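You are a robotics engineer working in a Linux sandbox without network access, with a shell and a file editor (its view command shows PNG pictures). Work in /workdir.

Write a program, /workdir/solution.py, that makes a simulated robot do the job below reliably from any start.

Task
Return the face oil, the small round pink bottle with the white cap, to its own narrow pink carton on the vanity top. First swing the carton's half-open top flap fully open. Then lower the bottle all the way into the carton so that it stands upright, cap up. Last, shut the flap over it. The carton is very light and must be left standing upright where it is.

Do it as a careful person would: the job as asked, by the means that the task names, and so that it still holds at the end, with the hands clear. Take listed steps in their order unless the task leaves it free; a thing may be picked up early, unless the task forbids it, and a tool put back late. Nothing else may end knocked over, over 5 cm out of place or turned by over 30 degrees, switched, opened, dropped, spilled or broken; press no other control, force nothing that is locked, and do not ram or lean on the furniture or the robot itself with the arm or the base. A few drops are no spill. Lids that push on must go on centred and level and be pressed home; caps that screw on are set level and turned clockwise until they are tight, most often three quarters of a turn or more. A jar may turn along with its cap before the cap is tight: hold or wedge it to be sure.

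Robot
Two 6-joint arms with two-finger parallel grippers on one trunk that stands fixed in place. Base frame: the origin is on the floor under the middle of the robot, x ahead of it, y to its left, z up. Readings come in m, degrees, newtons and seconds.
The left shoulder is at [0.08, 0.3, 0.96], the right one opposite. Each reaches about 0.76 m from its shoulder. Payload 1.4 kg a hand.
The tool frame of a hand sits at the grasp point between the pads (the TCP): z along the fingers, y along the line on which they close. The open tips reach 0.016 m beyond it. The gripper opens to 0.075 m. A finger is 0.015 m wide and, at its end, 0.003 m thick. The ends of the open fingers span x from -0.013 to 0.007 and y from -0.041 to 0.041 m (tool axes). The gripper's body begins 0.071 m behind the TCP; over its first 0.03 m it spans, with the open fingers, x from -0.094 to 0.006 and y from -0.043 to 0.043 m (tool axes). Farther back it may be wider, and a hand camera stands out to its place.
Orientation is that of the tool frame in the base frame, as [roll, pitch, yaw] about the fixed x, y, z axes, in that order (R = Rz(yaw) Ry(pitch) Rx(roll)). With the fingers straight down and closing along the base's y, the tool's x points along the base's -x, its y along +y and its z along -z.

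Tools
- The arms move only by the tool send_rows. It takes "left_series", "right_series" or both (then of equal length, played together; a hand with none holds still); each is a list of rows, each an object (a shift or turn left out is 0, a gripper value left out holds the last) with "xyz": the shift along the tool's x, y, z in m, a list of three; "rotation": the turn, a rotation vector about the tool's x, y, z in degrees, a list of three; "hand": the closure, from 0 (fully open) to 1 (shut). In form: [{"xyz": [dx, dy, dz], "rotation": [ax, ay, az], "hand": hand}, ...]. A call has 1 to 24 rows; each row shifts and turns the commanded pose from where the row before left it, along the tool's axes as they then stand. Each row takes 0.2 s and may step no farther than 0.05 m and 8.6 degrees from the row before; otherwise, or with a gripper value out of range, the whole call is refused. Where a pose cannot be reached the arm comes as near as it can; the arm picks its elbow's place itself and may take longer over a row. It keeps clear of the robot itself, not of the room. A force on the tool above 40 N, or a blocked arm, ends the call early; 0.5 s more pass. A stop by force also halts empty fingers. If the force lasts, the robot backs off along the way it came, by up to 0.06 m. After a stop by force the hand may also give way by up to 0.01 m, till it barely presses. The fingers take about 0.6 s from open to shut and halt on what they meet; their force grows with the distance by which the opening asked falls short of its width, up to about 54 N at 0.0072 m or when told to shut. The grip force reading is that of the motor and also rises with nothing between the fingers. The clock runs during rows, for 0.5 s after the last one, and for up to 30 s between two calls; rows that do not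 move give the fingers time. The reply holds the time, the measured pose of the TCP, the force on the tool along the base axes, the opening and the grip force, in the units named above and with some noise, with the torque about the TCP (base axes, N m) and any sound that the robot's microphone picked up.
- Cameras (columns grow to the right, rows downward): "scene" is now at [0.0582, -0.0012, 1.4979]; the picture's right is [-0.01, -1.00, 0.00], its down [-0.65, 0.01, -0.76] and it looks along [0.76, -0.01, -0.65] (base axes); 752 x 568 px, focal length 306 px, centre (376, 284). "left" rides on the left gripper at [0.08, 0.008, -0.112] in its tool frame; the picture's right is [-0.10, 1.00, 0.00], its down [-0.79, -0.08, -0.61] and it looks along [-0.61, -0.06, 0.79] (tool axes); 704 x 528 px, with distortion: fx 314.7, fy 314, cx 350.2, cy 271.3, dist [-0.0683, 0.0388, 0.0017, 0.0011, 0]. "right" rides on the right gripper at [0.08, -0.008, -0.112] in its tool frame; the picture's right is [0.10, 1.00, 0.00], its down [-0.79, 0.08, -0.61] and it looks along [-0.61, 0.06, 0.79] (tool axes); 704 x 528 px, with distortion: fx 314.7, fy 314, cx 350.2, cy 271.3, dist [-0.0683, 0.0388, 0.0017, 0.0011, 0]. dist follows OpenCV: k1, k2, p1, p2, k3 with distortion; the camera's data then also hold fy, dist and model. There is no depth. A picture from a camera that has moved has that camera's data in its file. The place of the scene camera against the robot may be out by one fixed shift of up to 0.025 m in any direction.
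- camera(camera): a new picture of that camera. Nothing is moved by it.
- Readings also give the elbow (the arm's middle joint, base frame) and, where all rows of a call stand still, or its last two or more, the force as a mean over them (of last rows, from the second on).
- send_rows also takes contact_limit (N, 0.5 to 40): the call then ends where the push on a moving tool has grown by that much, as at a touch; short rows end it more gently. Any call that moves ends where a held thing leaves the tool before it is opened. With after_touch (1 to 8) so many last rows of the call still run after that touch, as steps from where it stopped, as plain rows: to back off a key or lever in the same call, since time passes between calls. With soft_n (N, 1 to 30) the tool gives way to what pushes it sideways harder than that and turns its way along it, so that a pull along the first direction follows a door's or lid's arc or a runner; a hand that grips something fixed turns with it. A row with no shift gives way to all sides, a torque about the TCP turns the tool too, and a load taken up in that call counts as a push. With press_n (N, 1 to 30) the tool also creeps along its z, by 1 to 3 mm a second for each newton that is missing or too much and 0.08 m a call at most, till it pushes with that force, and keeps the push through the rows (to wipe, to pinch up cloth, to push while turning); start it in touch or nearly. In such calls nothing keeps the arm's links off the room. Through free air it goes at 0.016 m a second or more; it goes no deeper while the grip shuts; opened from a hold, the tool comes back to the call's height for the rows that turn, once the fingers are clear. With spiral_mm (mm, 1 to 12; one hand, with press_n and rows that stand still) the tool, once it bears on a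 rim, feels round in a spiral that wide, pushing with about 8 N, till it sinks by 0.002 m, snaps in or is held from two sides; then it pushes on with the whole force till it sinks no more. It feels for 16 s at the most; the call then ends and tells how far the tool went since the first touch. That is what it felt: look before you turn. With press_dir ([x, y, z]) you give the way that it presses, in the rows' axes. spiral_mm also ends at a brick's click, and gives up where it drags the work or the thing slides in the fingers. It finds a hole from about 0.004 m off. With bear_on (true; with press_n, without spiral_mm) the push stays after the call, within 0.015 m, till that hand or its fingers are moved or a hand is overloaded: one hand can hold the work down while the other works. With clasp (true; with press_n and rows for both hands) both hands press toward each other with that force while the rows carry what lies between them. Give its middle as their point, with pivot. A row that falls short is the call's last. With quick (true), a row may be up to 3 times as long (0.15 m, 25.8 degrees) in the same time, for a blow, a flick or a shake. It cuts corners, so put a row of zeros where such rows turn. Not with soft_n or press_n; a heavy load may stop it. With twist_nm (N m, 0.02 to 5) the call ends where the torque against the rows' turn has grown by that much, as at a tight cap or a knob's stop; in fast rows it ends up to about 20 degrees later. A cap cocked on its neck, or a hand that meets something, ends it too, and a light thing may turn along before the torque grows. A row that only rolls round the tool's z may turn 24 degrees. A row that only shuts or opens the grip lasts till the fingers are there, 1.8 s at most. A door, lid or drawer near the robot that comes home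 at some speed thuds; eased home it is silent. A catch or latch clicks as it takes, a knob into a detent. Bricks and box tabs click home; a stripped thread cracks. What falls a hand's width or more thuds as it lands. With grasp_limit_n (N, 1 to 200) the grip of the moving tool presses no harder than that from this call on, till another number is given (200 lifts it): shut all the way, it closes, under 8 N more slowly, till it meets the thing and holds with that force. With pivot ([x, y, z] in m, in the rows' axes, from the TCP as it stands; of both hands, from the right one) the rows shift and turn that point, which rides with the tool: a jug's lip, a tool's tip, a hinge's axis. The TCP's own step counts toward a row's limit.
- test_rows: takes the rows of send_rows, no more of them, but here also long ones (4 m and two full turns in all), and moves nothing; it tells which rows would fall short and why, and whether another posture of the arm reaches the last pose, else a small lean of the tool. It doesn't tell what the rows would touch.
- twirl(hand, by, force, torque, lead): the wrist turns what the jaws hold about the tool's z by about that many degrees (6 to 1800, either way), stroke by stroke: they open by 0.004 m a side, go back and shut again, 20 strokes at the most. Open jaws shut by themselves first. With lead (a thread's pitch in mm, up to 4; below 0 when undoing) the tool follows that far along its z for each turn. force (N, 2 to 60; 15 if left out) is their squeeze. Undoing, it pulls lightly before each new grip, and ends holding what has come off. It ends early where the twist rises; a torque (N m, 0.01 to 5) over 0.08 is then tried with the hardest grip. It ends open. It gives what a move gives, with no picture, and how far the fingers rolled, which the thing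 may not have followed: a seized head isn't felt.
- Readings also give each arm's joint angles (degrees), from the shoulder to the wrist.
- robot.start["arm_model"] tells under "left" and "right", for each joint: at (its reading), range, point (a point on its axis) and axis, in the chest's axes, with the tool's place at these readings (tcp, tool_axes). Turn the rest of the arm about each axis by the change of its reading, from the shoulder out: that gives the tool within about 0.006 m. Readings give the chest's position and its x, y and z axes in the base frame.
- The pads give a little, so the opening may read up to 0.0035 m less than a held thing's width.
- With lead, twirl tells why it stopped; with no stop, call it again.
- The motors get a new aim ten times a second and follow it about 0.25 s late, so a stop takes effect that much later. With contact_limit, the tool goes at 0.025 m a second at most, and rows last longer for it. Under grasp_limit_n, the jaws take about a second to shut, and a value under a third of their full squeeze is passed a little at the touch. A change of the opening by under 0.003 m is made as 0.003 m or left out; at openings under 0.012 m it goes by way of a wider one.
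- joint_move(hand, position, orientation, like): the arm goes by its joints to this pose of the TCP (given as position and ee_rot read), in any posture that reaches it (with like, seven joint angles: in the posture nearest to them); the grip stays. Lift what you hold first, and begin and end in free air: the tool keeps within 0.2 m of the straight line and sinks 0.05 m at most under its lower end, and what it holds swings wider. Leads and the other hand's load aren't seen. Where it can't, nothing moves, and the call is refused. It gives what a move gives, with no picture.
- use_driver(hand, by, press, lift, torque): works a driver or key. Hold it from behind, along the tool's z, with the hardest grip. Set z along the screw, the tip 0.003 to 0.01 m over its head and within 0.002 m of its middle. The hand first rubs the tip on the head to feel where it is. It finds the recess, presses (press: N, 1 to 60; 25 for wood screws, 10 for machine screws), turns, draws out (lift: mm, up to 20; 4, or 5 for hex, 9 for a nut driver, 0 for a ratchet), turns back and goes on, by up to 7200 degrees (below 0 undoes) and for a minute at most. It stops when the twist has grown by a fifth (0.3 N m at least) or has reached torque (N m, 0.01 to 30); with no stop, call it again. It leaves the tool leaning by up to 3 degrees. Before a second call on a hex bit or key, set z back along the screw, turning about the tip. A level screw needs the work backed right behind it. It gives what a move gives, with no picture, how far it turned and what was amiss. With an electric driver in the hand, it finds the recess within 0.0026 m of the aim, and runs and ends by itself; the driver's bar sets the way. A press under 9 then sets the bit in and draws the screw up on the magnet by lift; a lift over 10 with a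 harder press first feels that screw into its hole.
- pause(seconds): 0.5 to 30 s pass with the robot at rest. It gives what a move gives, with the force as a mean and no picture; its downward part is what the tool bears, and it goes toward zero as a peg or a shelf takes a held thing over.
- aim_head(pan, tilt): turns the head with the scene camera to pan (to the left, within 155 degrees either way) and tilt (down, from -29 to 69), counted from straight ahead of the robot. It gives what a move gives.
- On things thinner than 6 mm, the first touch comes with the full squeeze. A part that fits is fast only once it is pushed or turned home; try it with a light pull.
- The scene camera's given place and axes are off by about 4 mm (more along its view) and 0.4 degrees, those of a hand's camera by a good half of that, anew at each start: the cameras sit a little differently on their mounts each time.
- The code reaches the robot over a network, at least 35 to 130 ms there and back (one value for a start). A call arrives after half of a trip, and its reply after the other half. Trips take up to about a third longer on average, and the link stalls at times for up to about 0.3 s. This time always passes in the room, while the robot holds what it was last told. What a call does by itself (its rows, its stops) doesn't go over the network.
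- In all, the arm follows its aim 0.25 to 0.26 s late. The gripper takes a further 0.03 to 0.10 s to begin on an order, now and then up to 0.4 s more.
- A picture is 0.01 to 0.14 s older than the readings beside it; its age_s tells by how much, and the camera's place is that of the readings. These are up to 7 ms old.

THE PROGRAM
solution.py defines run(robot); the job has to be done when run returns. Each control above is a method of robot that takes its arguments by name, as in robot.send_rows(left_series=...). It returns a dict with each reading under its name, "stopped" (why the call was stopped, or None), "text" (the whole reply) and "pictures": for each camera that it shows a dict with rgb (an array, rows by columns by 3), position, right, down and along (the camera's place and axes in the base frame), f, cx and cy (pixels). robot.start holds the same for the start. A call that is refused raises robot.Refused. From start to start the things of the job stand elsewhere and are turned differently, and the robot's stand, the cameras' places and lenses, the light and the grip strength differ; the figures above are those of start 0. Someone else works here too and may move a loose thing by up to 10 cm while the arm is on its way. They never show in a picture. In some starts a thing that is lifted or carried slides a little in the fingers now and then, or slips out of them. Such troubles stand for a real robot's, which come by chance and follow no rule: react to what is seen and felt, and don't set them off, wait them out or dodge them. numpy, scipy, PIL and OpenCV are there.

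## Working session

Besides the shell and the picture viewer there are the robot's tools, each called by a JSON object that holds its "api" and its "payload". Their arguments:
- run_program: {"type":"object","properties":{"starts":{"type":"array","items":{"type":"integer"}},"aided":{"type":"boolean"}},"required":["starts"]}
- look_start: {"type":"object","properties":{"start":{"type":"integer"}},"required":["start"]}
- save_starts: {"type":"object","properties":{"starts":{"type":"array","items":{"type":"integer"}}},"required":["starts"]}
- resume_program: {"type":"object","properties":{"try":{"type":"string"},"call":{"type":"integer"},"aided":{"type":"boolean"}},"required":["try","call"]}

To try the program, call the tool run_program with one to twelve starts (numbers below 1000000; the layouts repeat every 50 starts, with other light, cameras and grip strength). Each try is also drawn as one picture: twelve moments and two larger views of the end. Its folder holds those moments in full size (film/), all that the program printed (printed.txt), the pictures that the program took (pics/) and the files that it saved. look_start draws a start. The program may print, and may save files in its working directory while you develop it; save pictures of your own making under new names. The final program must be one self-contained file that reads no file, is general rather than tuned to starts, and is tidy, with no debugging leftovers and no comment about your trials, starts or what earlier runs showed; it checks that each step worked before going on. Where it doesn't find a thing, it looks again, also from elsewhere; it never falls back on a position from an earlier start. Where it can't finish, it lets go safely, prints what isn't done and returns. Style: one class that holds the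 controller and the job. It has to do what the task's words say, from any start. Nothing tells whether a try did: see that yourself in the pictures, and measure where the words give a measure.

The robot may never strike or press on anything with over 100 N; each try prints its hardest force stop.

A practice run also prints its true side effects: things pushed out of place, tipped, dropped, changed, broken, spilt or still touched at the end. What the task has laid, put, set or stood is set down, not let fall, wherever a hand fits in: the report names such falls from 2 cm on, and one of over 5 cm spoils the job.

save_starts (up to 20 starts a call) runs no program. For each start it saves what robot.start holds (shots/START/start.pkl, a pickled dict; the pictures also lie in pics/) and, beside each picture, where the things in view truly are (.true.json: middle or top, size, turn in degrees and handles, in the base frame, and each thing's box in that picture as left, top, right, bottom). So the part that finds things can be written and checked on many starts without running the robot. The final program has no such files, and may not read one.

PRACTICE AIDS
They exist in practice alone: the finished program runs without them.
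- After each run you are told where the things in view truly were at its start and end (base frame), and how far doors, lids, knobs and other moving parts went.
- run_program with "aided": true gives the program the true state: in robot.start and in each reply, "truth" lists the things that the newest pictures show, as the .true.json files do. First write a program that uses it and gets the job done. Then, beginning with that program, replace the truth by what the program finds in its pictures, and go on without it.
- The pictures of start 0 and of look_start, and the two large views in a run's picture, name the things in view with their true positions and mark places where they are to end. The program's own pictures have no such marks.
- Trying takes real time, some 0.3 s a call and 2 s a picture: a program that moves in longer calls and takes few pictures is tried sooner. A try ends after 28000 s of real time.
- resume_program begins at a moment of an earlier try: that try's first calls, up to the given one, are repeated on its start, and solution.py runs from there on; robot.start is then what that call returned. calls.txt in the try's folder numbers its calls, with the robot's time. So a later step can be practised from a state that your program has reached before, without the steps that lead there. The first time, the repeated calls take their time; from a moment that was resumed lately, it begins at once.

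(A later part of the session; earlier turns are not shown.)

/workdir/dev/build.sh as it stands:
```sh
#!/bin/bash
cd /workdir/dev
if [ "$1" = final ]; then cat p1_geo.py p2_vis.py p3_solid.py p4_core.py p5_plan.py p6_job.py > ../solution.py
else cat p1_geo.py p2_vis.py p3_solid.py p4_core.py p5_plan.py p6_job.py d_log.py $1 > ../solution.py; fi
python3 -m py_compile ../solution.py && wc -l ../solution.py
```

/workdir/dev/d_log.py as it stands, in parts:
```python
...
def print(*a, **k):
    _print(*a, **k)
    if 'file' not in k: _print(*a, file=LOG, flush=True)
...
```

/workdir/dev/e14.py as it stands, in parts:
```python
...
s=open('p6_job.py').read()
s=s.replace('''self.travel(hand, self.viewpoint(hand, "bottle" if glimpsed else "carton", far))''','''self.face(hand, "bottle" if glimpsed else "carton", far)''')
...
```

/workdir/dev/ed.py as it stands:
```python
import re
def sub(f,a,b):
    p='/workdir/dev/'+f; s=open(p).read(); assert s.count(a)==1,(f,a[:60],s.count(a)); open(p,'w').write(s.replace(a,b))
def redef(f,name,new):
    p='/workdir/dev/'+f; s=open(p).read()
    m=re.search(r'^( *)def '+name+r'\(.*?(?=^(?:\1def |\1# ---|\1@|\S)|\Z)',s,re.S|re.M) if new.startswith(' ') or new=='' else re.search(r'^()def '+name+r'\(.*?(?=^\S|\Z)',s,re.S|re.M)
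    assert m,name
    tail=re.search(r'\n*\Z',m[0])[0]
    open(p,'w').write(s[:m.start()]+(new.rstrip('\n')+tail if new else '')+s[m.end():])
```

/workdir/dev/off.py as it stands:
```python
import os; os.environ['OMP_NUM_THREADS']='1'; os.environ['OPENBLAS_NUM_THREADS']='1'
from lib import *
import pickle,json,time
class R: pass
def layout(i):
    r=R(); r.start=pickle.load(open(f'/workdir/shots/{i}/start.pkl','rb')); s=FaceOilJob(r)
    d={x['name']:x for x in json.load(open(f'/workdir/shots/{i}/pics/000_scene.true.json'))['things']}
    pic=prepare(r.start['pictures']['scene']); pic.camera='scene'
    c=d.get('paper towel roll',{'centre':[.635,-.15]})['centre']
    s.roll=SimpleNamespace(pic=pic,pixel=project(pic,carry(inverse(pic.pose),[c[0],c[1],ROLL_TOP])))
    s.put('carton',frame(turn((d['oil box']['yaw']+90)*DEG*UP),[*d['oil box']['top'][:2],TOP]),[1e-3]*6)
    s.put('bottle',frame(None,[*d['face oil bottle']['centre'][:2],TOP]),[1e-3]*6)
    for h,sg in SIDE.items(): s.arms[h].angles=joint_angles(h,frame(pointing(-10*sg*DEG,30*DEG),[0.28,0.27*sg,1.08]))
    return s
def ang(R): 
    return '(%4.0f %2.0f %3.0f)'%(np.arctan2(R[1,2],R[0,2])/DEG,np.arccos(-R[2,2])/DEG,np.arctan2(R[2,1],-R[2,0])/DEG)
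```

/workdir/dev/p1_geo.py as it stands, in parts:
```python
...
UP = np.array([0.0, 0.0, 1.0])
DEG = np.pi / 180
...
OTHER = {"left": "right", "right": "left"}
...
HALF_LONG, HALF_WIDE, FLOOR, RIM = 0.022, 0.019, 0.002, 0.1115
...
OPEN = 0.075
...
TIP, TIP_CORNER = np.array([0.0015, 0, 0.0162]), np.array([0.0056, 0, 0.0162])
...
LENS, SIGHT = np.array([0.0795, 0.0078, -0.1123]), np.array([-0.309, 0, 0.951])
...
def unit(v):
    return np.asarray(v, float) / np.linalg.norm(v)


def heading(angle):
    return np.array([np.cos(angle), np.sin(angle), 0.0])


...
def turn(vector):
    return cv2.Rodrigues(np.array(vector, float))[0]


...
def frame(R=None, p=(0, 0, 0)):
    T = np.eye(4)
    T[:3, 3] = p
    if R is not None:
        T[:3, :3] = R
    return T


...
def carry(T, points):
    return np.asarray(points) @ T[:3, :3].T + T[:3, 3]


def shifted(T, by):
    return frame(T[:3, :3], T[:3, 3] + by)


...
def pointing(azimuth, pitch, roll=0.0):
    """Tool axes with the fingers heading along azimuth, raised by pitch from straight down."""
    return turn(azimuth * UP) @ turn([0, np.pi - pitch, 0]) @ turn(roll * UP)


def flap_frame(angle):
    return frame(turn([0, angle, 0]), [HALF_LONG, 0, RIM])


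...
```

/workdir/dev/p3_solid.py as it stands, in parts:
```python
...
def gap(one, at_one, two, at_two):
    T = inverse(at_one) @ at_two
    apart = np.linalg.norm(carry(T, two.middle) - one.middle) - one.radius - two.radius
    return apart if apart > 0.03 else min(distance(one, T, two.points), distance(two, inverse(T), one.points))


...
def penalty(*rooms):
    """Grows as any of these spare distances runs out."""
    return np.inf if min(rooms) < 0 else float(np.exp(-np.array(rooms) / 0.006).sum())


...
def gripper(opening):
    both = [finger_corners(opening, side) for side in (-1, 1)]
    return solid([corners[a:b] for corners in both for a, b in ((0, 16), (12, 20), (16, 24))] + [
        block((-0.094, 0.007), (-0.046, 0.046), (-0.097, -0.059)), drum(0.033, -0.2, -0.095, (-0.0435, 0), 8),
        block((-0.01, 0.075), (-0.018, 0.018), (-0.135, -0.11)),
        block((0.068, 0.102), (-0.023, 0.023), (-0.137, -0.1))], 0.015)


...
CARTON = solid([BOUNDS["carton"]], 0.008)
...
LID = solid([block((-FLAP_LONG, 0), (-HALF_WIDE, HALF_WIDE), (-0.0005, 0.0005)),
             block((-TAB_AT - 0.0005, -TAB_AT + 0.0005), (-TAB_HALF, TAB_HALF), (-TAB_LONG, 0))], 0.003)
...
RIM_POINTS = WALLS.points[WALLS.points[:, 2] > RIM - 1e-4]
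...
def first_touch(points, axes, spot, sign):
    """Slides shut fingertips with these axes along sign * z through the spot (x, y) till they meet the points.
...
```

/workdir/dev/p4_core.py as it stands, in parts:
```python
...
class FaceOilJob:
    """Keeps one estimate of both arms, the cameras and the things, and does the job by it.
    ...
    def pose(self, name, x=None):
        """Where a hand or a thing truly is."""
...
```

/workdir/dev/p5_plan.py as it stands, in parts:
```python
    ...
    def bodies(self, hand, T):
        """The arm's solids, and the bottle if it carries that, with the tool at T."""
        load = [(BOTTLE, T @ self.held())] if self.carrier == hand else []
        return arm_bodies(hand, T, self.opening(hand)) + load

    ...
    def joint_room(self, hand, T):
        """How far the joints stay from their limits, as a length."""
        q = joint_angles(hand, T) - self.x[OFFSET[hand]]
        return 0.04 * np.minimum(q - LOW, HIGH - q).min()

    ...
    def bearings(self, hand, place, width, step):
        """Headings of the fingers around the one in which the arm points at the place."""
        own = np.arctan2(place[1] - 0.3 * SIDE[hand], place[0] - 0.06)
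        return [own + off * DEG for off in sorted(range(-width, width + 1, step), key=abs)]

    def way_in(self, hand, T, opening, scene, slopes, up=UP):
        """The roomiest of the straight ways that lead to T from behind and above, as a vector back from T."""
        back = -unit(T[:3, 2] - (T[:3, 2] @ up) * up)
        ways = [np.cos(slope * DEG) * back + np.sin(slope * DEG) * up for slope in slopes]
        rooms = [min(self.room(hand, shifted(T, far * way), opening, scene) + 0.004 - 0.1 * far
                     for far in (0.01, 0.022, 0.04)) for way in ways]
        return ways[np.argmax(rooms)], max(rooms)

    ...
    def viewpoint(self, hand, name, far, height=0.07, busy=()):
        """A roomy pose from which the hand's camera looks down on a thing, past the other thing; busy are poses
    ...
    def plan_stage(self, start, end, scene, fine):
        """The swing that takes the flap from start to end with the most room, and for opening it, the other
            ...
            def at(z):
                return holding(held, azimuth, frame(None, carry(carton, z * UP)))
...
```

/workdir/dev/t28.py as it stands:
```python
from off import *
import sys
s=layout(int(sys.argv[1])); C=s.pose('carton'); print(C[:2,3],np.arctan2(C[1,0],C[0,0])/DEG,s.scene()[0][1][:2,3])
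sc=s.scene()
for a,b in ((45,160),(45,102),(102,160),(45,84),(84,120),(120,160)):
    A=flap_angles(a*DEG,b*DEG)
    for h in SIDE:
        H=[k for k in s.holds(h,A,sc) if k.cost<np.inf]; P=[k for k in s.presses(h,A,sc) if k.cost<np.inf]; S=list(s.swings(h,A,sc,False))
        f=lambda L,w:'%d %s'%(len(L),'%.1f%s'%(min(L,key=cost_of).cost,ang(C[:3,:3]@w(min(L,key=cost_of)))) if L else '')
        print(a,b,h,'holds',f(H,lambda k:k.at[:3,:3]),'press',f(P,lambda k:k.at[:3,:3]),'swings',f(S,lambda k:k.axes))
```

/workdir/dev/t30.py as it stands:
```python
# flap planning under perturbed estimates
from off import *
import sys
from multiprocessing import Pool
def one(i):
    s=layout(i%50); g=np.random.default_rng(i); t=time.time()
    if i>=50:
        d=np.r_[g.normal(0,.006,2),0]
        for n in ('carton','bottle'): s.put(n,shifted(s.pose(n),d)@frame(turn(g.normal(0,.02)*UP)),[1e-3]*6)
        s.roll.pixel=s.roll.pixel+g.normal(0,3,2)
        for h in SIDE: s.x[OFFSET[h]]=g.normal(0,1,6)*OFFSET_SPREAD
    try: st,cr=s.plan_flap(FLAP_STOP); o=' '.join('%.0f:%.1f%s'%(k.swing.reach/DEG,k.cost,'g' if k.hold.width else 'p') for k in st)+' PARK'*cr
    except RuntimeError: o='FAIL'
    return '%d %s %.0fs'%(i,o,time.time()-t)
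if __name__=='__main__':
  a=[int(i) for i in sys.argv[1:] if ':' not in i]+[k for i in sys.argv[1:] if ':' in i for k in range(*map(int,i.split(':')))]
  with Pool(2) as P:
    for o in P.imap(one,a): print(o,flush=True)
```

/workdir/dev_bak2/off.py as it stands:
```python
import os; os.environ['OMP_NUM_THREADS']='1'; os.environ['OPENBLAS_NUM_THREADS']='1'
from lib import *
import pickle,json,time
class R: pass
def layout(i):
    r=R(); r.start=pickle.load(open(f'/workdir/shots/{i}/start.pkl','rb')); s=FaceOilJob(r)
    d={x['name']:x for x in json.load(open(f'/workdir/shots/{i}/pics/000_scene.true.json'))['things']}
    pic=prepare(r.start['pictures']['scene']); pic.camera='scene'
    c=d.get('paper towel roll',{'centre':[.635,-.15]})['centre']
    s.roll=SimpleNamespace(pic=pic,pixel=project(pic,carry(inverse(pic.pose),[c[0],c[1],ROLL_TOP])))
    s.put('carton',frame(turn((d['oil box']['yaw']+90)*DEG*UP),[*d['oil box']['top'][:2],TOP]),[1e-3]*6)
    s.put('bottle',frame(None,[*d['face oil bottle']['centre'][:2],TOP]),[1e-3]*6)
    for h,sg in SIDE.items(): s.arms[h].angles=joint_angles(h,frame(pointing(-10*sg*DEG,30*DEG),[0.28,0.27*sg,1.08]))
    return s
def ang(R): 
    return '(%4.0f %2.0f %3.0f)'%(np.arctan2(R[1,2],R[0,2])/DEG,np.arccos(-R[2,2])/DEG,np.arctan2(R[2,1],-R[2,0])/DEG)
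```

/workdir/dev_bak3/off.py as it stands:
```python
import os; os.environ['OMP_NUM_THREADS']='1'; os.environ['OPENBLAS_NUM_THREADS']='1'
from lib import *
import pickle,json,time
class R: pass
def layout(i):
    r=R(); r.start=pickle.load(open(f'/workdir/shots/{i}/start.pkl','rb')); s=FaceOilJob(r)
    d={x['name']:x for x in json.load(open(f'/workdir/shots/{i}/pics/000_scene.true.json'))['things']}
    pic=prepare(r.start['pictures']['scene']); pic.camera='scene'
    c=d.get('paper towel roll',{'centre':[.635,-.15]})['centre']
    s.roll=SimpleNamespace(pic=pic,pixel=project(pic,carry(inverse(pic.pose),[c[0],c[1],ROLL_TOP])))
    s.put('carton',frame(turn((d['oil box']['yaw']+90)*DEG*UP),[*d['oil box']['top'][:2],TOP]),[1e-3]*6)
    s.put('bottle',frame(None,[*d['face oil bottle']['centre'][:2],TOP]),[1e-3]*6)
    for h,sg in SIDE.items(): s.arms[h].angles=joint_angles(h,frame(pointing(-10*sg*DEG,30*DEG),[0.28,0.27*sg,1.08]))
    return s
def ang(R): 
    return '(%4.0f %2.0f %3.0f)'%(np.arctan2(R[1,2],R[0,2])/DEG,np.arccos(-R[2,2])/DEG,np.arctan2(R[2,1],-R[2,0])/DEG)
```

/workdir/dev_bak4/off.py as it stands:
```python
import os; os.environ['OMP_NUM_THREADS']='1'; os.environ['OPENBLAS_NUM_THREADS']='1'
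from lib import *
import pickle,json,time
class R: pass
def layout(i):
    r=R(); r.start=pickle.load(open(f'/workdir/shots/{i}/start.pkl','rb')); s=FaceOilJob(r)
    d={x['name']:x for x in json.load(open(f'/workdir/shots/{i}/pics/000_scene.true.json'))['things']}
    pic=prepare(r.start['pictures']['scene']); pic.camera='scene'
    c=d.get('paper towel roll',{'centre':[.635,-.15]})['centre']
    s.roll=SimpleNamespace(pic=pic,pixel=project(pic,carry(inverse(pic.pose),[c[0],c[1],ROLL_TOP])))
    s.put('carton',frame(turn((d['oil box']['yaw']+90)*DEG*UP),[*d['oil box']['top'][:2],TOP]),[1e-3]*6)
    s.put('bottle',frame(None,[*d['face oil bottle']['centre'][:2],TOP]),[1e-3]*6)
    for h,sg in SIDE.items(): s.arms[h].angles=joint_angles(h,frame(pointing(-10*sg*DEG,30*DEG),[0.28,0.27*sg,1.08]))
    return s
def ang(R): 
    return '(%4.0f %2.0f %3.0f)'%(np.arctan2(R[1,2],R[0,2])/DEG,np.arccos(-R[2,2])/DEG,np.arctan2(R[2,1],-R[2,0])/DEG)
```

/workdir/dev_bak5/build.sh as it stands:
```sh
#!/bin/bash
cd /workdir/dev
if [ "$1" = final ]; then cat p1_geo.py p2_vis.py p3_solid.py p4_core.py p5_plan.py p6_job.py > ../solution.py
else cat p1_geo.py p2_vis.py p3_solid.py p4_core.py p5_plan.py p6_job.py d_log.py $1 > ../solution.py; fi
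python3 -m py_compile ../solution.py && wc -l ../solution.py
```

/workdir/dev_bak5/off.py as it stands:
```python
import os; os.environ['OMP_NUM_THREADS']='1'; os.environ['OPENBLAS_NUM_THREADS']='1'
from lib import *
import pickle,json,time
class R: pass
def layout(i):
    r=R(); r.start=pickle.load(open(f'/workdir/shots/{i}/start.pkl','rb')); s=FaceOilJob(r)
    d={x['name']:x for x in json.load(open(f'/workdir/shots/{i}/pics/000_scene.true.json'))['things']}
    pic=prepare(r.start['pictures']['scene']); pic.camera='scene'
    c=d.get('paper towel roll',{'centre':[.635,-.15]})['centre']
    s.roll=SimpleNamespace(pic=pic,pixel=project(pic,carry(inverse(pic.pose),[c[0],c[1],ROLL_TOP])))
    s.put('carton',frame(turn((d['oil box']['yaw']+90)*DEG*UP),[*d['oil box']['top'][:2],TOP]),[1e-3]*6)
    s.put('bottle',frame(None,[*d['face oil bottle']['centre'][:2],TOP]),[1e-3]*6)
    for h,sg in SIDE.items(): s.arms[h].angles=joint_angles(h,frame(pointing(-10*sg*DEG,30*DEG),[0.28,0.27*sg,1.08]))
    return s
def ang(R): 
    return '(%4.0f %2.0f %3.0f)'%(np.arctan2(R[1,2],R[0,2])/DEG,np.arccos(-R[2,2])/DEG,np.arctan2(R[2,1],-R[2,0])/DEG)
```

{"api": "run_program", "payload": {"starts": [113,160,161,166,118,121], "aided": true}}

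```text
start 113: the program ran to its end; ended at 369 s after 207 calls; force stops 0; side effects: none; picture: runs/031_start113/film.png
truly, at the start (base frame, m): face oil box flap middle [0.578, 0.018, 1.009], turned to 45.0 degrees (shut 0.0, open 160.0); face oil bottle middle [0.575, -0.063, 0.922], turned -10.0 degrees; oil box top [0.581, 0.015, 0.882], turned 49.0 degrees; mirror light knob middle [0.459, -0.465, 0.918], turned to 0.0 degrees (shut 0.0, open 90.0); makeup mirror middle [0.488, -0.508, 1.03], turned -146.0 degrees; mirror cord middle [0.391, -0.567, 0.887]; right vanity drawer middle [0.522, -0.483, 0.752], slid to 0.0 (shut 0.0, open 0.36); paper towel roll middle [0.585, -0.35, 1.021], turned 110.0 degrees; pink lotion bottle middle [0.638, -0.264, 0.937], turned -96.0 degrees; pink lotion cap middle [0.638, -0.264, 0.998], turned -96.0 degrees; pink lotion spray button middle [0.638, -0.264, 1.006], slid to -0.0 (shut 0.0, open 0.005); rose mist bottle middle [0.614, -0.492, 0.933], turned -125.0 degrees; face oil cap middle [0.575, -0.063, 0.971], turned -11.0 degrees; rose mist cap middle [0.614, -0.492, 0.992], turned -125.0 degrees; eye wash box middle [0.656, -0.458, 0.936], turned -95.0 degrees; face oil box middle [0.581, 0.015, 0.936], turned 49.0 degrees
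truly, at the end (base frame, m): face oil box flap middle [0.583, 0.012, 0.991], turned to -0.0 degrees (shut 0.0, open 160.0); oil box top [0.581, 0.014, 0.882], turned 49.0 degrees; mirror light knob middle [0.459, -0.465, 0.918], turned to 0.0 degrees (shut 0.0, open 90.0); makeup mirror head middle [0.488, -0.508, 1.173], turned to 37.0 degrees (shut -20.0, open 200.0); paper towel roll middle [0.585, -0.35, 1.021], turned 110.0 degrees; makeup mirror middle [0.488, -0.508, 1.03], turned -146.0 degrees; mirror cord middle [0.391, -0.567, 0.887]; pink lotion spray button middle [0.638, -0.264, 1.006], slid to -0.0 (shut 0.0, open 0.005); pink lotion cap middle [0.638, -0.264, 0.998], turned -96.0 degrees; pink lotion bottle middle [0.638, -0.264, 0.937], turned -96.0 degrees; face oil box middle [0.581, 0.014, 0.936], turned 49.0 degrees; rose mist cap middle [0.614, -0.492, 0.992], turned -125.0 degrees; black body mist cap middle [0.693, -0.21, 1.062], turned -102.0 degrees; black body mist spray button middle [0.693, -0.21, 1.068], slid to -0.0 (shut 0.0, open 0.005); eye wash box flap middle [0.653, -0.458, 0.991], turned to -0.0 degrees (shut 0.0, open 160.0); rose mist bottle middle [0.614, -0.492, 0.933], turned -125.0 degrees
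truly, parts that move: face oil box flap turns from 0 (shut) to 160 (open) degrees: 45 at the start, -0 to 160 on the way, -0 at the end; mirror light knob turns from 0 (shut) to 90 (open) degrees: 0 at the start, 0 to 0 on the way, 0 at the end; right vanity drawer slides from 0 (shut) to 360 (open) mm: 0 at the start, 0 to 0 on the way, 0 at the end; pink lotion spray button slides from 0 (shut) to 5 (open) mm: -0 at the start, -0 to -0 on the way, -0 at the end; eye wash box flap turns from 0 (shut) to 160 (open) degrees: -0 at the start, -0 to -0 on the way, -0 at the end; makeup mirror head turns from -20 (shut) to 200 (open) degrees: 37 at the start, 37 to 37 on the way, 37 at the end; black body mist spray button slides from 0 (shut) to 5 (open) mm: -0 at the start, -0 to -0 on the way, -0 at the end; cold tap lever turns from 0 (shut) to 75 (open) degrees: 0 at the start, 0 to 0 on the way, 0 at the end
Done.

start 160: the program ran to its end; ended at 390 s after 209 calls; force stops 0; side effects: none; picture: runs/031_start160/film.png
truly, at the start (base frame, m): face oil box flap middle [0.617, 0.106, 1.009], turned to 45.0 degrees (shut 0.0, open 160.0); face oil bottle middle [0.459, 0.094, 0.922], turned -94.0 degrees; oil box top [0.619, 0.109, 0.882], turned 151.0 degrees; mirror cord middle [0.441, -0.367, 0.887]; mirror light knob middle [0.509, -0.265, 0.918], turned to 0.0 degrees (shut 0.0, open 90.0); makeup mirror middle [0.538, -0.308, 1.03], turned -146.0 degrees; tissue box middle [0.466, -0.48, 0.936], turned -90.0 degrees; face oil cap middle [0.459, 0.094, 0.971], turned -94.0 degrees; right vanity drawer middle [0.572, -0.283, 0.752], slid to 0.0 (shut 0.0, open 0.36); cat toy pack middle [0.556, -0.488, 0.964], turned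 -98.0 degrees; catnip tube middle [0.6, -0.453, 0.938], turned -120.0 degrees; rose mist bottle middle [0.664, -0.292, 0.933], turned -125.0 degrees; face oil box middle [0.619, 0.109, 0.936], turned 151.0 degrees; makeup mirror head middle [0.538, -0.308, 1.173], turned to 37.0 degrees (shut -20.0, open 200.0); rose mist cap middle [0.664, -0.292, 0.992], turned -125.0 degrees; micellar water bottle middle [0.65, -0.455, 0.94], turned -120.0 degrees
truly, at the end (base frame, m): face oil box flap middle [0.62, 0.113, 0.991], turned to -0.0 degrees (shut 0.0, open 160.0); oil box top [0.619, 0.111, 0.882], turned 151.0 degrees; mirror cord middle [0.441, -0.367, 0.887]; makeup mirror head middle [0.538, -0.308, 1.173], turned to 37.0 degrees (shut -20.0, open 200.0); night light switch middle [0.384, -0.511, 1.178], slid to 0.0 (shut 0.0, open 0.01); mirror light knob middle [0.509, -0.265, 0.918], turned to 0.0 degrees (shut 0.0, open 90.0); makeup mirror middle [0.538, -0.308, 1.03], turned -146.0 degrees; night light middle [0.379, -0.532, 1.218], turned 180.0 degrees; tissue box middle [0.466, -0.48, 0.936], turned -90.0 degrees; paper towel roll middle [0.635, -0.15, 1.021], turned 110.0 degrees; catnip cap middle [0.6, -0.453, 0.994], turned -120.0 degrees; mirror plug middle [0.592, -0.401, 0.888], turned -108.0 degrees; cat toy pack middle [0.556, -0.488, 0.964], turned -98.0 degrees; rose mist cap middle [0.664, -0.292, 0.992], turned -125.0 degrees; catnip tube middle [0.6, -0.453, 0.938], turned -120.0 degrees; face oil box middle [0.619, 0.111, 0.936], turned 151.0 degrees
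truly, parts that move: face oil box flap turns from 0 (shut) to 160 (open) degrees: 45 at the start, -0 to 160 on the way, -0 at the end; mirror light knob turns from 0 (shut) to 90 (open) degrees: 0 at the start, 0 to 0 on the way, 0 at the end; right vanity drawer slides from 0 (shut) to 360 (open) mm: 0 at the start, 0 to 0 on the way, 0 at the end; makeup mirror head turns from -20 (shut) to 200 (open) degrees: 37 at the start, 37 to 37 on the way, 37 at the end; eye wash box flap turns from 0 (shut) to 160 (open) degrees: -0 at the start, -0 to -0 on the way, -0 at the end; pink lotion spray button slides from 0 (shut) to 5 (open) mm: -0 at the start, -0 to -0 on the way, -0 at the end; black body mist spray button slides from 0 (shut) to 5 (open) mm: -0 at the start, -0 to -0 on the way, -0 at the end; hair mist spray button slides from 0 (shut) to 5 (open) mm: -0 at the start, -0 to -0 on the way, -0 at the end
Done.

start 161: the program ran to its end; ended at 359 s after 206 calls; force stops 0; side effects: none; picture: runs/031_start161/film.png
truly, at the start (base frame, m): face oil box flap middle [0.612, 0.059, 1.009], turned to 45.0 degrees (shut 0.0, open 160.0); face oil bottle middle [0.448, 0.213, 0.922], turned -133.0 degrees; oil box top [0.609, 0.057, 0.882], turned -55.0 degrees; mirror cord middle [0.441, -0.367, 0.887]; face oil cap middle [0.448, 0.213, 0.971], turned -134.0 degrees; mirror light knob middle [0.509, -0.265, 0.918], turned to 0.0 degrees (shut 0.0, open 90.0); makeup mirror middle [0.538, -0.308, 1.03], turned -146.0 degrees; tissue box middle [0.466, -0.48, 0.936], turned -90.0 degrees; right vanity drawer middle [0.572, -0.283, 0.752], slid to 0.0 (shut 0.0, open 0.36); mirror plug middle [0.592, -0.401, 0.888],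 turned -108.0 degrees; cat toy pack middle [0.556, -0.488, 0.964], turned -98.0 degrees; catnip tube middle [0.6, -0.453, 0.938], turned -120.0 degrees; rose mist bottle middle [0.664, -0.292, 0.933], turned -125.0 degrees; makeup mirror head middle [0.538, -0.308, 1.173], turned to 37.0 degrees (shut -20.0, open 200.0); rose mist cap middle [0.664, -0.292, 0.992], turned -125.0 degrees; micellar water bottle middle [0.65, -0.455, 0.94], turned -120.0 degrees
truly, at the end (base frame, m): face oil box flap middle [0.607, 0.056, 0.991], turned to -0.0 degrees (shut 0.0, open 160.0); oil box top [0.609, 0.057, 0.882], turned -55.0 degrees; mirror cord middle [0.441, -0.367, 0.887]; makeup mirror head middle [0.538, -0.308, 1.173], turned to 37.0 degrees (shut -20.0, open 200.0); mirror light knob middle [0.509, -0.265, 0.918], turned to 0.0 degrees (shut 0.0, open 90.0); makeup mirror middle [0.538, -0.308, 1.03], turned -146.0 degrees; night light middle [0.379, -0.532, 1.218], turned 180.0 degrees; tissue box middle [0.466, -0.48, 0.936], turned -90.0 degrees; catnip cap middle [0.6, -0.453, 0.994], turned -120.0 degrees; paper towel roll middle [0.635, -0.15, 1.021], turned 110.0 degrees; cat toy pack middle [0.556, -0.488, 0.964], turned -98.0 degrees; mirror plug middle [0.592, -0.401, 0.888], turned -108.0 degrees; rose mist cap middle [0.664, -0.292, 0.992], turned -125.0 degrees; catnip tube middle [0.6, -0.453, 0.938], turned -120.0 degrees; rose mist bottle middle [0.664, -0.292, 0.933], turned -125.0 degrees; face oil box middle [0.609, 0.057, 0.936], turned -55.0 degrees
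truly, parts that move: face oil box flap turns from 0 (shut) to 160 (open) degrees: 45 at the start, -0 to 160 on the way, -0 at the end; mirror light knob turns from 0 (shut) to 90 (open) degrees: 0 at the start, 0 to 0 on the way, 0 at the end; right vanity drawer slides from 0 (shut) to 360 (open) mm: 0 at the start, 0 to 0 on the way, 0 at the end; makeup mirror head turns from -20 (shut) to 200 (open) degrees: 37 at the start, 37 to 37 on the way, 37 at the end; pink lotion spray button slides from 0 (shut) to 5 (open) mm: -0 at the start, -0 to -0 on the way, -0 at the end; black body mist spray button slides from 0 (shut) to 5 (open) mm: -0 at the start, -0 to -0 on the way, -0 at the end; hair mist spray button slides from 0 (shut) to 5 (open) mm: -0 at the start, -0 to -0 on the way, -0 at the end; night light switch slides from 0 (shut) to 10 (open) mm: 0 at the start, 0 to 0 on the way, 0 at the end
While lowering the bottle into the carton: the left arm was stopped: stopped in row 11 (left hand): the held thing left the tool; the commanded pose is now the measured one.
Done.

start 166: the program ran to its end; ended at 296 s after 136 calls; force stops 0; side effects: none; picture: runs/031_start166/film.png
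truly, at the start (base frame, m): face oil box flap middle [0.592, 0.137, 1.009], turned to 45.0 degrees (shut 0.0, open 160.0); face oil bottle middle [0.522, 0.03, 0.922], turned -84.0 degrees; oil box top [0.589, 0.135, 0.882], turned -66.0 degrees; mirror cord middle [0.441, -0.417, 0.887]; mirror light knob middle [0.509, -0.315, 0.918], turned to 0.0 degrees (shut 0.0, open 90.0); makeup mirror middle [0.538, -0.358, 1.03], turned -146.0 degrees; tissue box middle [0.466, -0.53, 0.936], turned -90.0 degrees; right vanity drawer middle [0.572, -0.333, 0.752], slid to 0.0 (shut 0.0, open 0.36); mirror plug middle [0.592, -0.451, 0.888], turned -108.0 degrees; face oil box middle [0.589, 0.135, 0.936], turned -66.0 degrees; cat toy pack middle [0.556, -0.538, 0.964], turned -98.0 degrees; face oil cap middle [0.522, 0.03, 0.971], turned -84.0 degrees; catnip tube middle [0.6, -0.503, 0.938], turned -120.0 degrees; rose mist bottle middle [0.664, -0.342, 0.933], turned -125.0 degrees; paper towel roll middle [0.635, -0.2, 1.021], turned 110.0 degrees; makeup mirror head middle [0.538, -0.358, 1.173], turned to 37.0 degrees (shut -20.0, open 200.0)
truly, at the end (base frame, m): face oil box flap middle [0.592, 0.137, 1.009], turned to 45.0 degrees (shut 0.0, open 160.0); face oil bottle middle [0.522, 0.03, 0.922], turned -84.0 degrees; oil box top [0.589, 0.135, 0.882], turned -66.0 degrees; mirror light knob middle [0.509, -0.315, 0.918], turned to 0.0 degrees (shut 0.0, open 90.0); makeup mirror head middle [0.538, -0.358, 1.173], turned to 37.0 degrees (shut -20.0, open 200.0); mirror cord middle [0.441, -0.417, 0.887]; makeup mirror middle [0.538, -0.358, 1.03], turned -146.0 degrees; tissue box middle [0.466, -0.53, 0.936], turned -90.0 degrees; night light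 middle [0.379, -0.582, 1.218], turned 180.0 degrees; face oil cap middle [0.522, 0.03, 0.971], turned -84.0 degrees; paper towel roll middle [0.635, -0.2, 1.021], turned 110.0 degrees; face oil box middle [0.589, 0.135, 0.936], turned -66.0 degrees; rose mist cap middle [0.664, -0.342, 0.992], turned -125.0 degrees; catnip cap middle [0.6, -0.503, 0.994], turned -120.0 degrees; mirror plug middle [0.592, -0.451, 0.888], turned -108.0 degrees; cat toy pack middle [0.556, -0.538, 0.964], turned -98.0 degrees
truly, parts that move: face oil box flap turns from 0 (shut) to 160 (open) degrees: 45 at the start, 45 to 45 on the way, 45 at the end; mirror light knob turns from 0 (shut) to 90 (open) degrees: 0 at the start, 0 to 0 on the way, 0 at the end; right vanity drawer slides from 0 (shut) to 360 (open) mm: 0 at the start, 0 to 0 on the way, 0 at the end; makeup mirror head turns from -20 (shut) to 200 (open) degrees: 37 at the start, 37 to 37 on the way, 37 at the end; cold tap lever turns from 0 (shut) to 75 (open) degrees: 0 at the start, 0 to 0 on the way, 0 at the end; hot tap lever turns from 0 (shut) to 75 (open) degrees: 0 at the start, 0 to 0 on the way, 0 at the end; night light switch slides from 0 (shut) to 10 (open) mm: 0 at the start, 0 to 0 on the way, 0 at the end; pink lotion spray button slides from 0 (shut) to 5 (open) mm: -0 at the start, -0 to -0 on the way, -0 at the end
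While finding the things: the right hand has no place to look from.
While finding the things: the right hand has no place to look from.
While finding the things: the right hand has no place to look from.
While finding the things: the right hand has no place to look from.
While finding the things: the right hand has no place to look from.
While finding the things: the right hand has no place to look from.
While finding the things: the right hand has no place to look from.
While finding the things: the right hand has no place to look from.
Not done: finding the things, opening the flap, lowering the bottle into the carton, shutting the flap.

start 118: the program ran to its end; ended at 290 s after 176 calls; force stops 0; side effects: none; picture: runs/031_start118/film.png
truly, at the start (base frame, m): face oil box flap middle [0.607, 0.186, 1.009], turned to 45.0 degrees (shut 0.0, open 160.0); face oil bottle middle [0.435, 0.172, 0.922], turned 43.0 degrees; oil box top [0.603, 0.185, 0.882], turned -70.0 degrees; mirror cord middle [0.441, -0.367, 0.887]; face oil cap middle [0.435, 0.172, 0.971], turned 43.0 degrees; mirror light knob middle [0.509, -0.265, 0.918], turned to 0.0 degrees (shut 0.0, open 90.0); makeup mirror middle [0.538, -0.308, 1.03], turned -146.0 degrees; tissue box middle [0.466, -0.48, 0.936], turned -90.0 degrees; right vanity drawer middle [0.572, -0.283, 0.752], slid to 0.0 (shut 0.0, open 0.36); mirror plug middle [0.592, -0.401, 0.888], turned -108.0 degrees; cat toy pack middle [0.556, -0.488, 0.964], turned -98.0 degrees; face oil box middle [0.603, 0.185, 0.936], turned -70.0 degrees; catnip tube middle [0.6, -0.453, 0.938], turned -120.0 degrees; rose mist bottle middle [0.664, -0.292, 0.933], turned -125.0 degrees; night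 light switch middle [0.384, -0.511, 1.178], slid to 0.0 (shut 0.0, open 0.01); makeup mirror head middle [0.538, -0.308, 1.173], turned to 37.0 degrees (shut -20.0, open 200.0)
truly, at the end (base frame, m): face oil box flap middle [0.6, 0.184, 0.991], turned to -0.0 degrees (shut 0.0, open 160.0); oil box top [0.603, 0.185, 0.882], turned -70.0 degrees; mirror cord middle [0.441, -0.367, 0.887]; makeup mirror head middle [0.538, -0.308, 1.173], turned to 37.0 degrees (shut -20.0, open 200.0); mirror light knob middle [0.509, -0.265, 0.918], turned to 0.0 degrees (shut 0.0, open 90.0); night light switch middle [0.384, -0.511, 1.178], slid to 0.0 (shut 0.0, open 0.01); makeup mirror middle [0.538, -0.308, 1.03], turned -146.0 degrees; night light middle [0.379, -0.532, 1.218], turned 180.0 degrees; tissue box middle [0.466, -0.48, 0.936], turned -90.0 degrees; face oil box middle [0.603, 0.185, 0.936], turned -70.0 degrees; paper towel roll middle [0.635, -0.15, 1.021], turned 110.0 degrees; catnip cap middle [0.6, -0.453, 0.994], turned -120.0 degrees; mirror plug middle [0.592, -0.401, 0.888], turned -108.0 degrees; cat toy pack middle [0.556, -0.488, 0.964], turned -98.0 degrees; rose mist cap middle [0.664, -0.292, 0.992], turned -125.0 degrees; catnip tube middle [0.6, -0.453, 0.938], turned -120.0 degrees
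truly, parts that move: face oil box flap turns from 0 (shut) to 160 (open) degrees: 45 at the start, -0 to 160 on the way, -0 at the end; mirror light knob turns from 0 (shut) to 90 (open) degrees: 0 at the start, 0 to 0 on the way, 0 at the end; right vanity drawer slides from 0 (shut) to 360 (open) mm: 0 at the start, 0 to 0 on the way, 0 at the end; night light switch slides from 0 (shut) to 10 (open) mm: 0 at the start, 0 to 0 on the way, 0 at the end; makeup mirror head turns from -20 (shut) to 200 (open) degrees: 37 at the start, 37 to 37 on the way, 37 at the end; pink lotion spray button slides from 0 (shut) to 5 (open) mm: -0 at the start, -0 to -0 on the way, -0 at the end; black body mist spray button slides from 0 (shut) to 5 (open) mm: -0 at the start, -0 to -0 on the way, -0 at the end; cold tap lever turns from 0 (shut) to 75 (open) degrees: 0 at the start, 0 to 0 on the way, 0 at the end
Done.

start 121: the program ran to its end; ended at 291 s after 162 calls; force stops 0; side effects: none; picture: runs/031_start121/film.png
truly, at the start (base frame, m): face oil box flap middle [0.586, -0.008, 1.009], turned to 45.0 degrees (shut 0.0, open 160.0); face oil bottle middle [0.561, 0.167, 0.922], turned 107.0 degrees; oil box top [0.584, -0.005, 0.882], turned -146.0 degrees; mirror cord middle [0.441, -0.417, 0.887]; mirror light knob middle [0.509, -0.315, 0.918], turned to 0.0 degrees (shut 0.0, open 90.0); makeup mirror middle [0.538, -0.358, 1.03], turned -146.0 degrees; tissue box middle [0.466, -0.53, 0.936], turned -90.0 degrees; right vanity drawer middle [0.572, -0.333, 0.752], slid to 0.0 (shut 0.0, open 0.36); face oil cap middle [0.561, 0.167, 0.971], turned 107.0 degrees; mirror plug middle [0.592, -0.451, 0.888], turned -108.0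 degrees; cat toy pack middle [0.556, -0.538, 0.964], turned -98.0 degrees; catnip tube middle [0.6, -0.503, 0.938], turned -120.0 degrees; rose mist bottle middle [0.664, -0.342, 0.933], turned -125.0 degrees; paper towel roll middle [0.635, -0.2, 1.021], turned 110.0 degrees; makeup mirror head middle [0.538, -0.358, 1.173], turned to 37.0 degrees (shut -20.0, open 200.0); rose mist cap middle [0.664, -0.342, 0.992], turned -125.0 degrees
truly, at the end (base frame, m): face oil box flap middle [0.584, -0.003, 0.991], turned to -0.0 degrees (shut 0.0, open 160.0); oil box top [0.585, -0.006, 0.882], turned -146.0 degrees; mirror light knob middle [0.509, -0.315, 0.918], turned to 0.0 degrees (shut 0.0, open 90.0); makeup mirror head middle [0.538, -0.358, 1.173], turned to 37.0 degrees (shut -20.0, open 200.0); mirror cord middle [0.441, -0.417, 0.887]; makeup mirror middle [0.538, -0.358, 1.03], turned -146.0 degrees; tissue box middle [0.466, -0.53, 0.936], turned -90.0 degrees; night light middle [0.379, -0.582, 1.218], turned 180.0 degrees; paper towel roll middle [0.635, -0.2, 1.021], turned 110.0 degrees; rose mist cap middle [0.664, -0.342, 0.992], turned -125.0 degrees; catnip cap middle [0.6, -0.503, 0.994], turned -120.0 degrees; mirror plug middle [0.592, -0.451, 0.888], turned -108.0 degrees; rose mist bottle middle [0.664, -0.342, 0.933], turned -125.0 degrees; cat toy pack middle [0.556, -0.538, 0.964], turned -98.0 degrees; catnip tube middle [0.6, -0.503, 0.938], turned -120.0 degrees; face oil box middle [0.585, -0.006, 0.936], turned -146.0 degrees
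truly, parts that move: face oil box flap turns from 0 (shut) to 160 (open) degrees: 45 at the start, -0 to 160 on the way, -0 at the end; mirror light knob turns from 0 (shut) to 90 (open) degrees: 0 at the start, 0 to 0 on the way, 0 at the end; right vanity drawer slides from 0 (shut) to 360 (open) mm: 0 at the start, 0 to 0 on the way, 0 at the end; makeup mirror head turns from -20 (shut) to 200 (open) degrees: 37 at the start, 37 to 37 on the way, 37 at the end; night light switch slides from 0 (shut) to 10 (open) mm: 0 at the start, 0 to 0 on the way, 0 at the end; pink lotion spray button slides from 0 (shut) to 5 (open) mm: -0 at the start, -0 to -0 on the way, -0 at the end; black body mist spray button slides from 0 (shut) to 5 (open) mm: -0 at the start, -0 to -0 on the way, -0 at the end; hair mist spray button slides from 0 (shut) to 5 (open) mm: -0 at the start, -0 to -0 on the way, -0 at the end
Done.
```

```bash
cd /workdir/dev; python3 v.py 031_start166 0 32 'squeeze' | cut -c1-180; echo; python3 v.py 031_start161 0 1000 'squeeze, go ' | grep -B8 -A14 'While' | cut -c1-170; wc -l t30.out; grep -c . t30.out; grep FAIL t30.out
```

```text
c0 >> get_ready
c9 search#2 c fl 46/45 box+49+7 +0° @589,135,24 t0
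c9 find#2 scene c fl 46/45 box+49+7 +0° @589,135,24 t0
c10 search#3 b fl 45/45 box+47+7 +0° @589,135,24 t0 bot+45+5+0 z0 t0/0
c10 find#3 scene b fl 45/45 box+47+7 +0° @589,135,24 t0 bot+45+5+0 z0 t0/0
c10 route L 1 [0.455 .28 1.032] (-39 62 0) doubt .0143
c12 find#4 L c fl 45/45 box+15+11 +3° @589,135,24 t0 bot+21+8+0 z0 t0/0
While finding the things: the R hand has no place to look from.
c12 >> recover
c15 go R [ .2802 -0.2824 1.1212] miss [ .3 -0.4 -1.6] F [-2.2, 1.6, -3.2]
c15 route L 2 [0.28 .27 1.08] (-10 30 0) doubt .0040
c17 route R 1 [ .28 -0.27 1.08] (10 30 0) doubt .0118
c20 find#5 scene c fl 46/45 box+11+1 +1° @589,135,24 t0 bot+12+0+0 z0 t0/0
c21 find#6 scene b fl 46/45 box+10+0 +1° @589,135,24 t0 bot+11-0+0 z0 t0/0
c21 route L 1 [0.415 .228 1.077] (-29 50 0) doubt .0043
c23 find#7 L c fl 45/45 box+9+0 +1° @589,135,24 t0 bot+10-1+0 z0 t0/0
c23 route R 2 [ .476 -0.086 1.096] (63 50 0) doubt .0123
c26 find#8 R c fl 45/45 box+4+0 +0° @589,135,24 t0 bot+5+0+0 z0 t0/0
c26 route L 2 [0.471 .232 1.11 ] (-41 40 0) doubt .0016
While finding the things: the R hand has no place to look from.
c28 >> recover
c31 go L [0.4583 .2339 1.1492] miss [-0.2 -0.1 .8] F [-2.0, -0.7, -3.1]
c32 go R [ .5071 -0.1129 1.0993] miss [-0.4 .1 -1.3] F [-5.8, -0.2, -2.6]
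c32 route L 1 [0.28 .27 1.08] (-10 30 0) doubt .0024

c69 route L 1 [0.351 .229 1.058] (-12 40 0) doubt .0006
c71 #27 L b b.92/60 c.88/62 f.71/19 su 1.3 fl 159/160 box-0+3 -0° @609,57,35 t0 bot-1+3+0 z0 t0/0
c71 route L 1 [0.425 .211 1.023] (12 64 -0) doubt .0011
c73 #28 L b b.84/99 c.92/148 f.65/31 su 1.7 fl 160/160 box-0+3 -0° @609,57,35 t0 bot-1+3+0 z0 t0/0
c75 #29 L b b.80/117 c.92/139 f.84/30 su 1.3 fl 160/160 box-1+3 -0° @609,57,35 t0 bot-1+2+0 z0 t0/0
c77 #30 L b b.80/128 c.85/140 f.82/28 su .7 fl 160/160 box-1+3 -0° @609,57,35 t0 bot-1+2+0 z0 t0/0
c79 #31 L b b.81/130 c.84/141 f.76/26 su .6 fl 160/160 box-1+3 -0° @609,57,35 t0 bot-1+2+0 z0 t0/0
c82 STOPPED stopped in row 11 (L hand): the held thing L the tool; the commanded pose is now the measured one
While lowering the bottle into the carton: the L arm was stopped: stopped in row 11 (L hand): the held thing L the tool; the commanded pose is now the measured one.
c82 >> recover
c83 route L 1 [0.28 .27 1.08] (-10 30 0) doubt .0015
c86 find#32 scene c fl 160/160 box-1+3 -0° @609,57,35 t0
c87 search#33 b fl 160/160 box-1+3 -0° @609,57,35 t0 bot-1+3+0 z0 t0/0
c87 find#33 scene b fl 160/160 box-1+3 -0° @609,57,35 t0 bot-1+3+0 z0 t0/0
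c87 route L 1 [0.45 .121 1.062] (-24 50 0) doubt .0039
c90 find#34 L c fl 160/160 box-1+3 -0° @609,57,35 t0 bot-1+3+0 z0 t0/0
c90 route R 1 [ .484 -0.054 1.062] (45 50 0) doubt .0040
c92 find#35 R c fl 160/160 box-1+3 -0° @609,57,35 t0 bot-2+3+0 z0 t0/0
c92 route L 1 [0.518 .091 1.047] (-24 50 0) doubt .0011
c93 route R 1 [ .498 -0.04 1.033] (45 62 0) doubt .0009
c97 read_flap#38 True {'carton': 153, 'flap': 34} fl 161/160 box-1+3 -0° @609,57,35 t0 bot-2+3+1 z0 t0/0
c99 cap#40 False
c99 >> find_bottle
126 t30.out
126
96 FAIL 195s
```

```bash
cd /workdir/dev; python3 - <<'EOF'
import re
R={}
for l in open('t30.out'):
    i=int(l.split()[0]); R.setdefault(i%50,[]).append(' '.join(l.split()[1:]))
for k,v in R.items():
    if any('FAIL' in x or 'PARK' in x or max(map(float,re.findall(r':([\d.]+)',x)))>3.3 or int(x.split()[-1][:-1])>40 for x in v): print(k,' | '.join(v))
EOF
python3 t28.py 46
```

```text
8 102:2.5g 160:0.7p 14s | 102:1.8g 160:0.7p 18s | 160:4.5p 52s
9 160:3.3p 3s | 160:3.4p 5s | 160:3.5p 10s
19 102:2.0g 160:0.6p PARK 86s | 102:2.0g 160:0.6p PARK 67s | 102:1.9g 160:0.6p PARK 37s
20 160:3.7p 43s | 160:3.8p 17s | 160:3.7p 13s
27 102:4.2g 160:1.4p PARK 31s | 102:4.6g 160:1.4p PARK 24s
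28 84:3.3g 160:1.0p PARK 36s | 160:3.6p 6s
33 84:2.8g 160:1.5p 52s | 102:2.8g 160:0.7p 8s
34 160:3.3p 7s | 160:3.4p 6s
40 102:2.3g 160:1.1p PARK 33s | 102:2.3g 160:1.3p PARK 23s
46 160:5.1p PARK 115s | FAIL 195s
47 102:2.9g 160:0.6p PARK 56s | 102:2.7g 160:0.6p PARK 34s
[ 0.642 -0.097] 94.0 [ 0.635 -0.3  ]
45 160 left holds 0  press 12 1.0(  -7 86  40) swings 25 0.7(  -7 84  40)
45 160 right holds 4 0.8(   4 68   0) press 23 0.9(  -8 86  40) swings 59 0.6(  -8 84  40)
45 102 left holds 0  press 12 1.0(  -7 86  40) swings 31 0.7(  -7 84  40)
45 102 right holds 5 0.8(   4 68   0) press 23 0.9(  -8 86  40) swings 75 0.6(  -8 84  40)
102 160 left holds 0  press 64 0.2(  -7 86   0) swings 76 0.3( -25 84  40)
102 160 right holds 4 0.8(   4 68   0) press 157 0.2(  37 86   0) swings 164 0.1(  10 84   0)
45 84 left holds 0  press 12 1.0(  -7 86  40) swings 39 0.7(  -7 84  40)
45 84 right holds 5 0.8(   4 68   0) press 23 0.9(  -8 86  40) swings 92 0.6(  -8 84  40)
84 120 left holds 0  press 55 0.2(  -7 86   0) swings 65 0.3(  11 97   0)
84 120 right holds 5 0.7(   4 68   0) press 150 0.2(  46 86   0) swings 179 0.1(   1 71   0)
120 160 left holds 0  press 70 0.2(  -7 86   0) swings 138 0.3(   2 84   0)
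120 160 right holds 5 0.8(   4 68   0) press 159 0.2(  37 86   0) swings 206 0.1(  10 84   0)
```

```bash
cd /workdir/dev; cat > e16.py <<'EOF'
from ed import *
redef('p5_plan.py', 'viewpoint', '''    def viewpoint(self, hand, name, far, height=0.07, busy=()):
        """A roomy pose from which the hand's camera looks down on a thing, past the other thing, or else the pose
        that it has; busy are poses that the other hand will take, and are best seen from the side."""
        target, lens = carry(self.pose(name), height * UP), self.arms[hand].seat[:3, 3]
        scene = self.scene("carton", "bottle", OTHER[hand])
        scene += [(*body, 0.01) for T in busy for body in self.bodies(OTHER[hand], T)]
        others = [self.pose(other)[:3, 3] for other in self.base if other != name and not self.carrier]
        dice, options = np.random.default_rng(self.setbacks), []
        for (k, azimuth), pitch, more, askew in product(enumerate(self.bearings(hand, target, 60, 12)),
                                                        (40, 50, 28, 62), (0, 0.04, 0.09, 0.16), (0, -20, 20)):
            R = pointing(azimuth + askew * DEG, pitch * DEG)
            camera = target - (far + more) * pointing(azimuth, pitch * DEG) @ SIGHT
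            cost = 0.03 * k + abs(pitch - 42) / 60 + 8 * more + abs(askew) / 35 + 0.3 * self.setbacks * dice.random()
            for spot in others:
                ahead, aside = ((spot - camera) @ turn(azimuth * UP))[:2]
                cost += np.exp(-(aside / (0.02 + 0.1 * abs(ahead))) ** 2) * (1.5 if ahead < far else 0.6)
            cost += sum((unit(T[:2, 2]) @ heading(azimuth)[:2]) ** 2 for T in busy[:1])
            options.append(SimpleNamespace(cost=cost, pose=frame(R, camera - R @ lens)))
        best = SimpleNamespace(cost=np.inf, pose=self.pose(hand))
        for option in sorted(options, key=cost_of):
            if option.cost < best.cost:
                option.cost += penalty(self.room(hand, option.pose, OPEN, scene) / 2)
                best = min(best, option, key=cost_of)
        return best.pose
''')
EOF
python3 e16.py; ./build.sh; cat > t31.py <<'EOF'
from off import *
import sys
def presses(self, hand, angles, scene):
    carton = self.pose("carton")
    things = scene + [(CARTON, carton, 0), (LID, carton @ flap_frame(angles[0]), 0)]
    for azimuth, pitch, roll in product(self.bearings(hand, carton[:3, 3], 72, 6), (50,62,74,86,94), (0,-30,30,-60,60,-90,90)):
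        R=pointing(azimuth, pitch * DEG, roll * DEG)
        if self.joint_room(hand, frame(R, carry(carton, [0, 0, RIM]) - R @ TIP)) < -0.002: continue
        axes = carton[:3, :3].T @ R
        for along,k in ((-0.019,1),(-0.014,1), (-0.006,1),(-.014,1.35),(-.006,1.35)):
            across = k*float(np.clip(-0.025 * unit(axes[:2, 2])[1], -0.011, 0.011))
            T, point, stray = first_touch(RIM_POINTS, axes, (along, across), -1)
            room = self.room(hand, carton @ T, 0, scene) if stray < 0.006 and point[0] < 0 else 0
            if room > 0:
                raised = shifted(T, 0.005 * UP)
                free = min(gap(gripper(0), raised, LID, flap_frame(angle)) for angle in angles) - 0.002
                if free<0: continue
                way, on_way = self.way_in(hand, carton @ raised, 0, things, (10, 30, 55))
                yield SimpleNamespace(hand=hand, at=T, width=0, way=way, info=(along,k,np.round(np.array([room, 2 * on_way, 2 * free, 2 * (0.006 - stray)])*1e3,1)),cost=abs(roll) / 200 + penalty(
                    room, 2 * on_way, 2 * free, 2 * (0.006 - stray)))
i=int(sys.argv[1]); s=layout(i%50); C=s.pose('carton'); sc=s.scene()
for wide in (0,1):
  if wide: FaceOilJob.presses=presses
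  for b in (160,84):
    t=time.time(); p=s.plan_stage(45*DEG,b*DEG,sc,True)
    if p.cost<np.inf: print(i,wide,b,'%.1f'%p.cost,p.hold.hand,p.hold.width,'%.1f'%p.hold.cost,ang(C[:3,:3]@p.hold.at[:3,:3]),getattr(p.hold,'info',''),'swing %.1f'%p.swing.cost,ang(C[:3,:3]@p.swing.axes),p.swing.anchor,'%.0fs'%(time.time()-t),flush=True)
    else: print(i,wide,b,'inf')
EOF
timeout 550 python3 t31.py 46
```

```text
1809 ../solution.py
46 0 160 inf
46 0 84 inf
46 1 160 inf
46 1 84 inf
```

```bash
cd /workdir/dev; pkill -f t30.py; grep FAIL t30.out; wc -l t30.out; sed -e 's/^from off import \*/from off import *\nexec(open("p5_plan.py").read().replace("[:3000]","").replace("    # ----------------------------------------------------------","class X:\\n    #",1)); FaceOilJob.plan_stage=X.plan_stage/' t31.py > t32.py; (timeout 570 python3 t32.py 46 > a.out 2>&1 &) ; timeout 570 python3 t32.py 27; cat a.out
```

```text
96 FAIL 195s
146 t30.out
27 0 160 inf
27 0 84 2.2 left 0.038 0.7 ( -46 68   0)  swing 0.9 (  37 91   0) (-0.027, 0.0143) 4s
27 1 160 inf
27 1 84 2.2 left 0.038 0.7 ( -46 68   0)  swing 0.9 (  37 91   0) (-0.027, 0.0143) 6s
46 0 160 4.3 right 0 1.2 (  46 86   0)  swing 1.2 ( -28 91  96) (-0.027, 0.0143) 20s
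```

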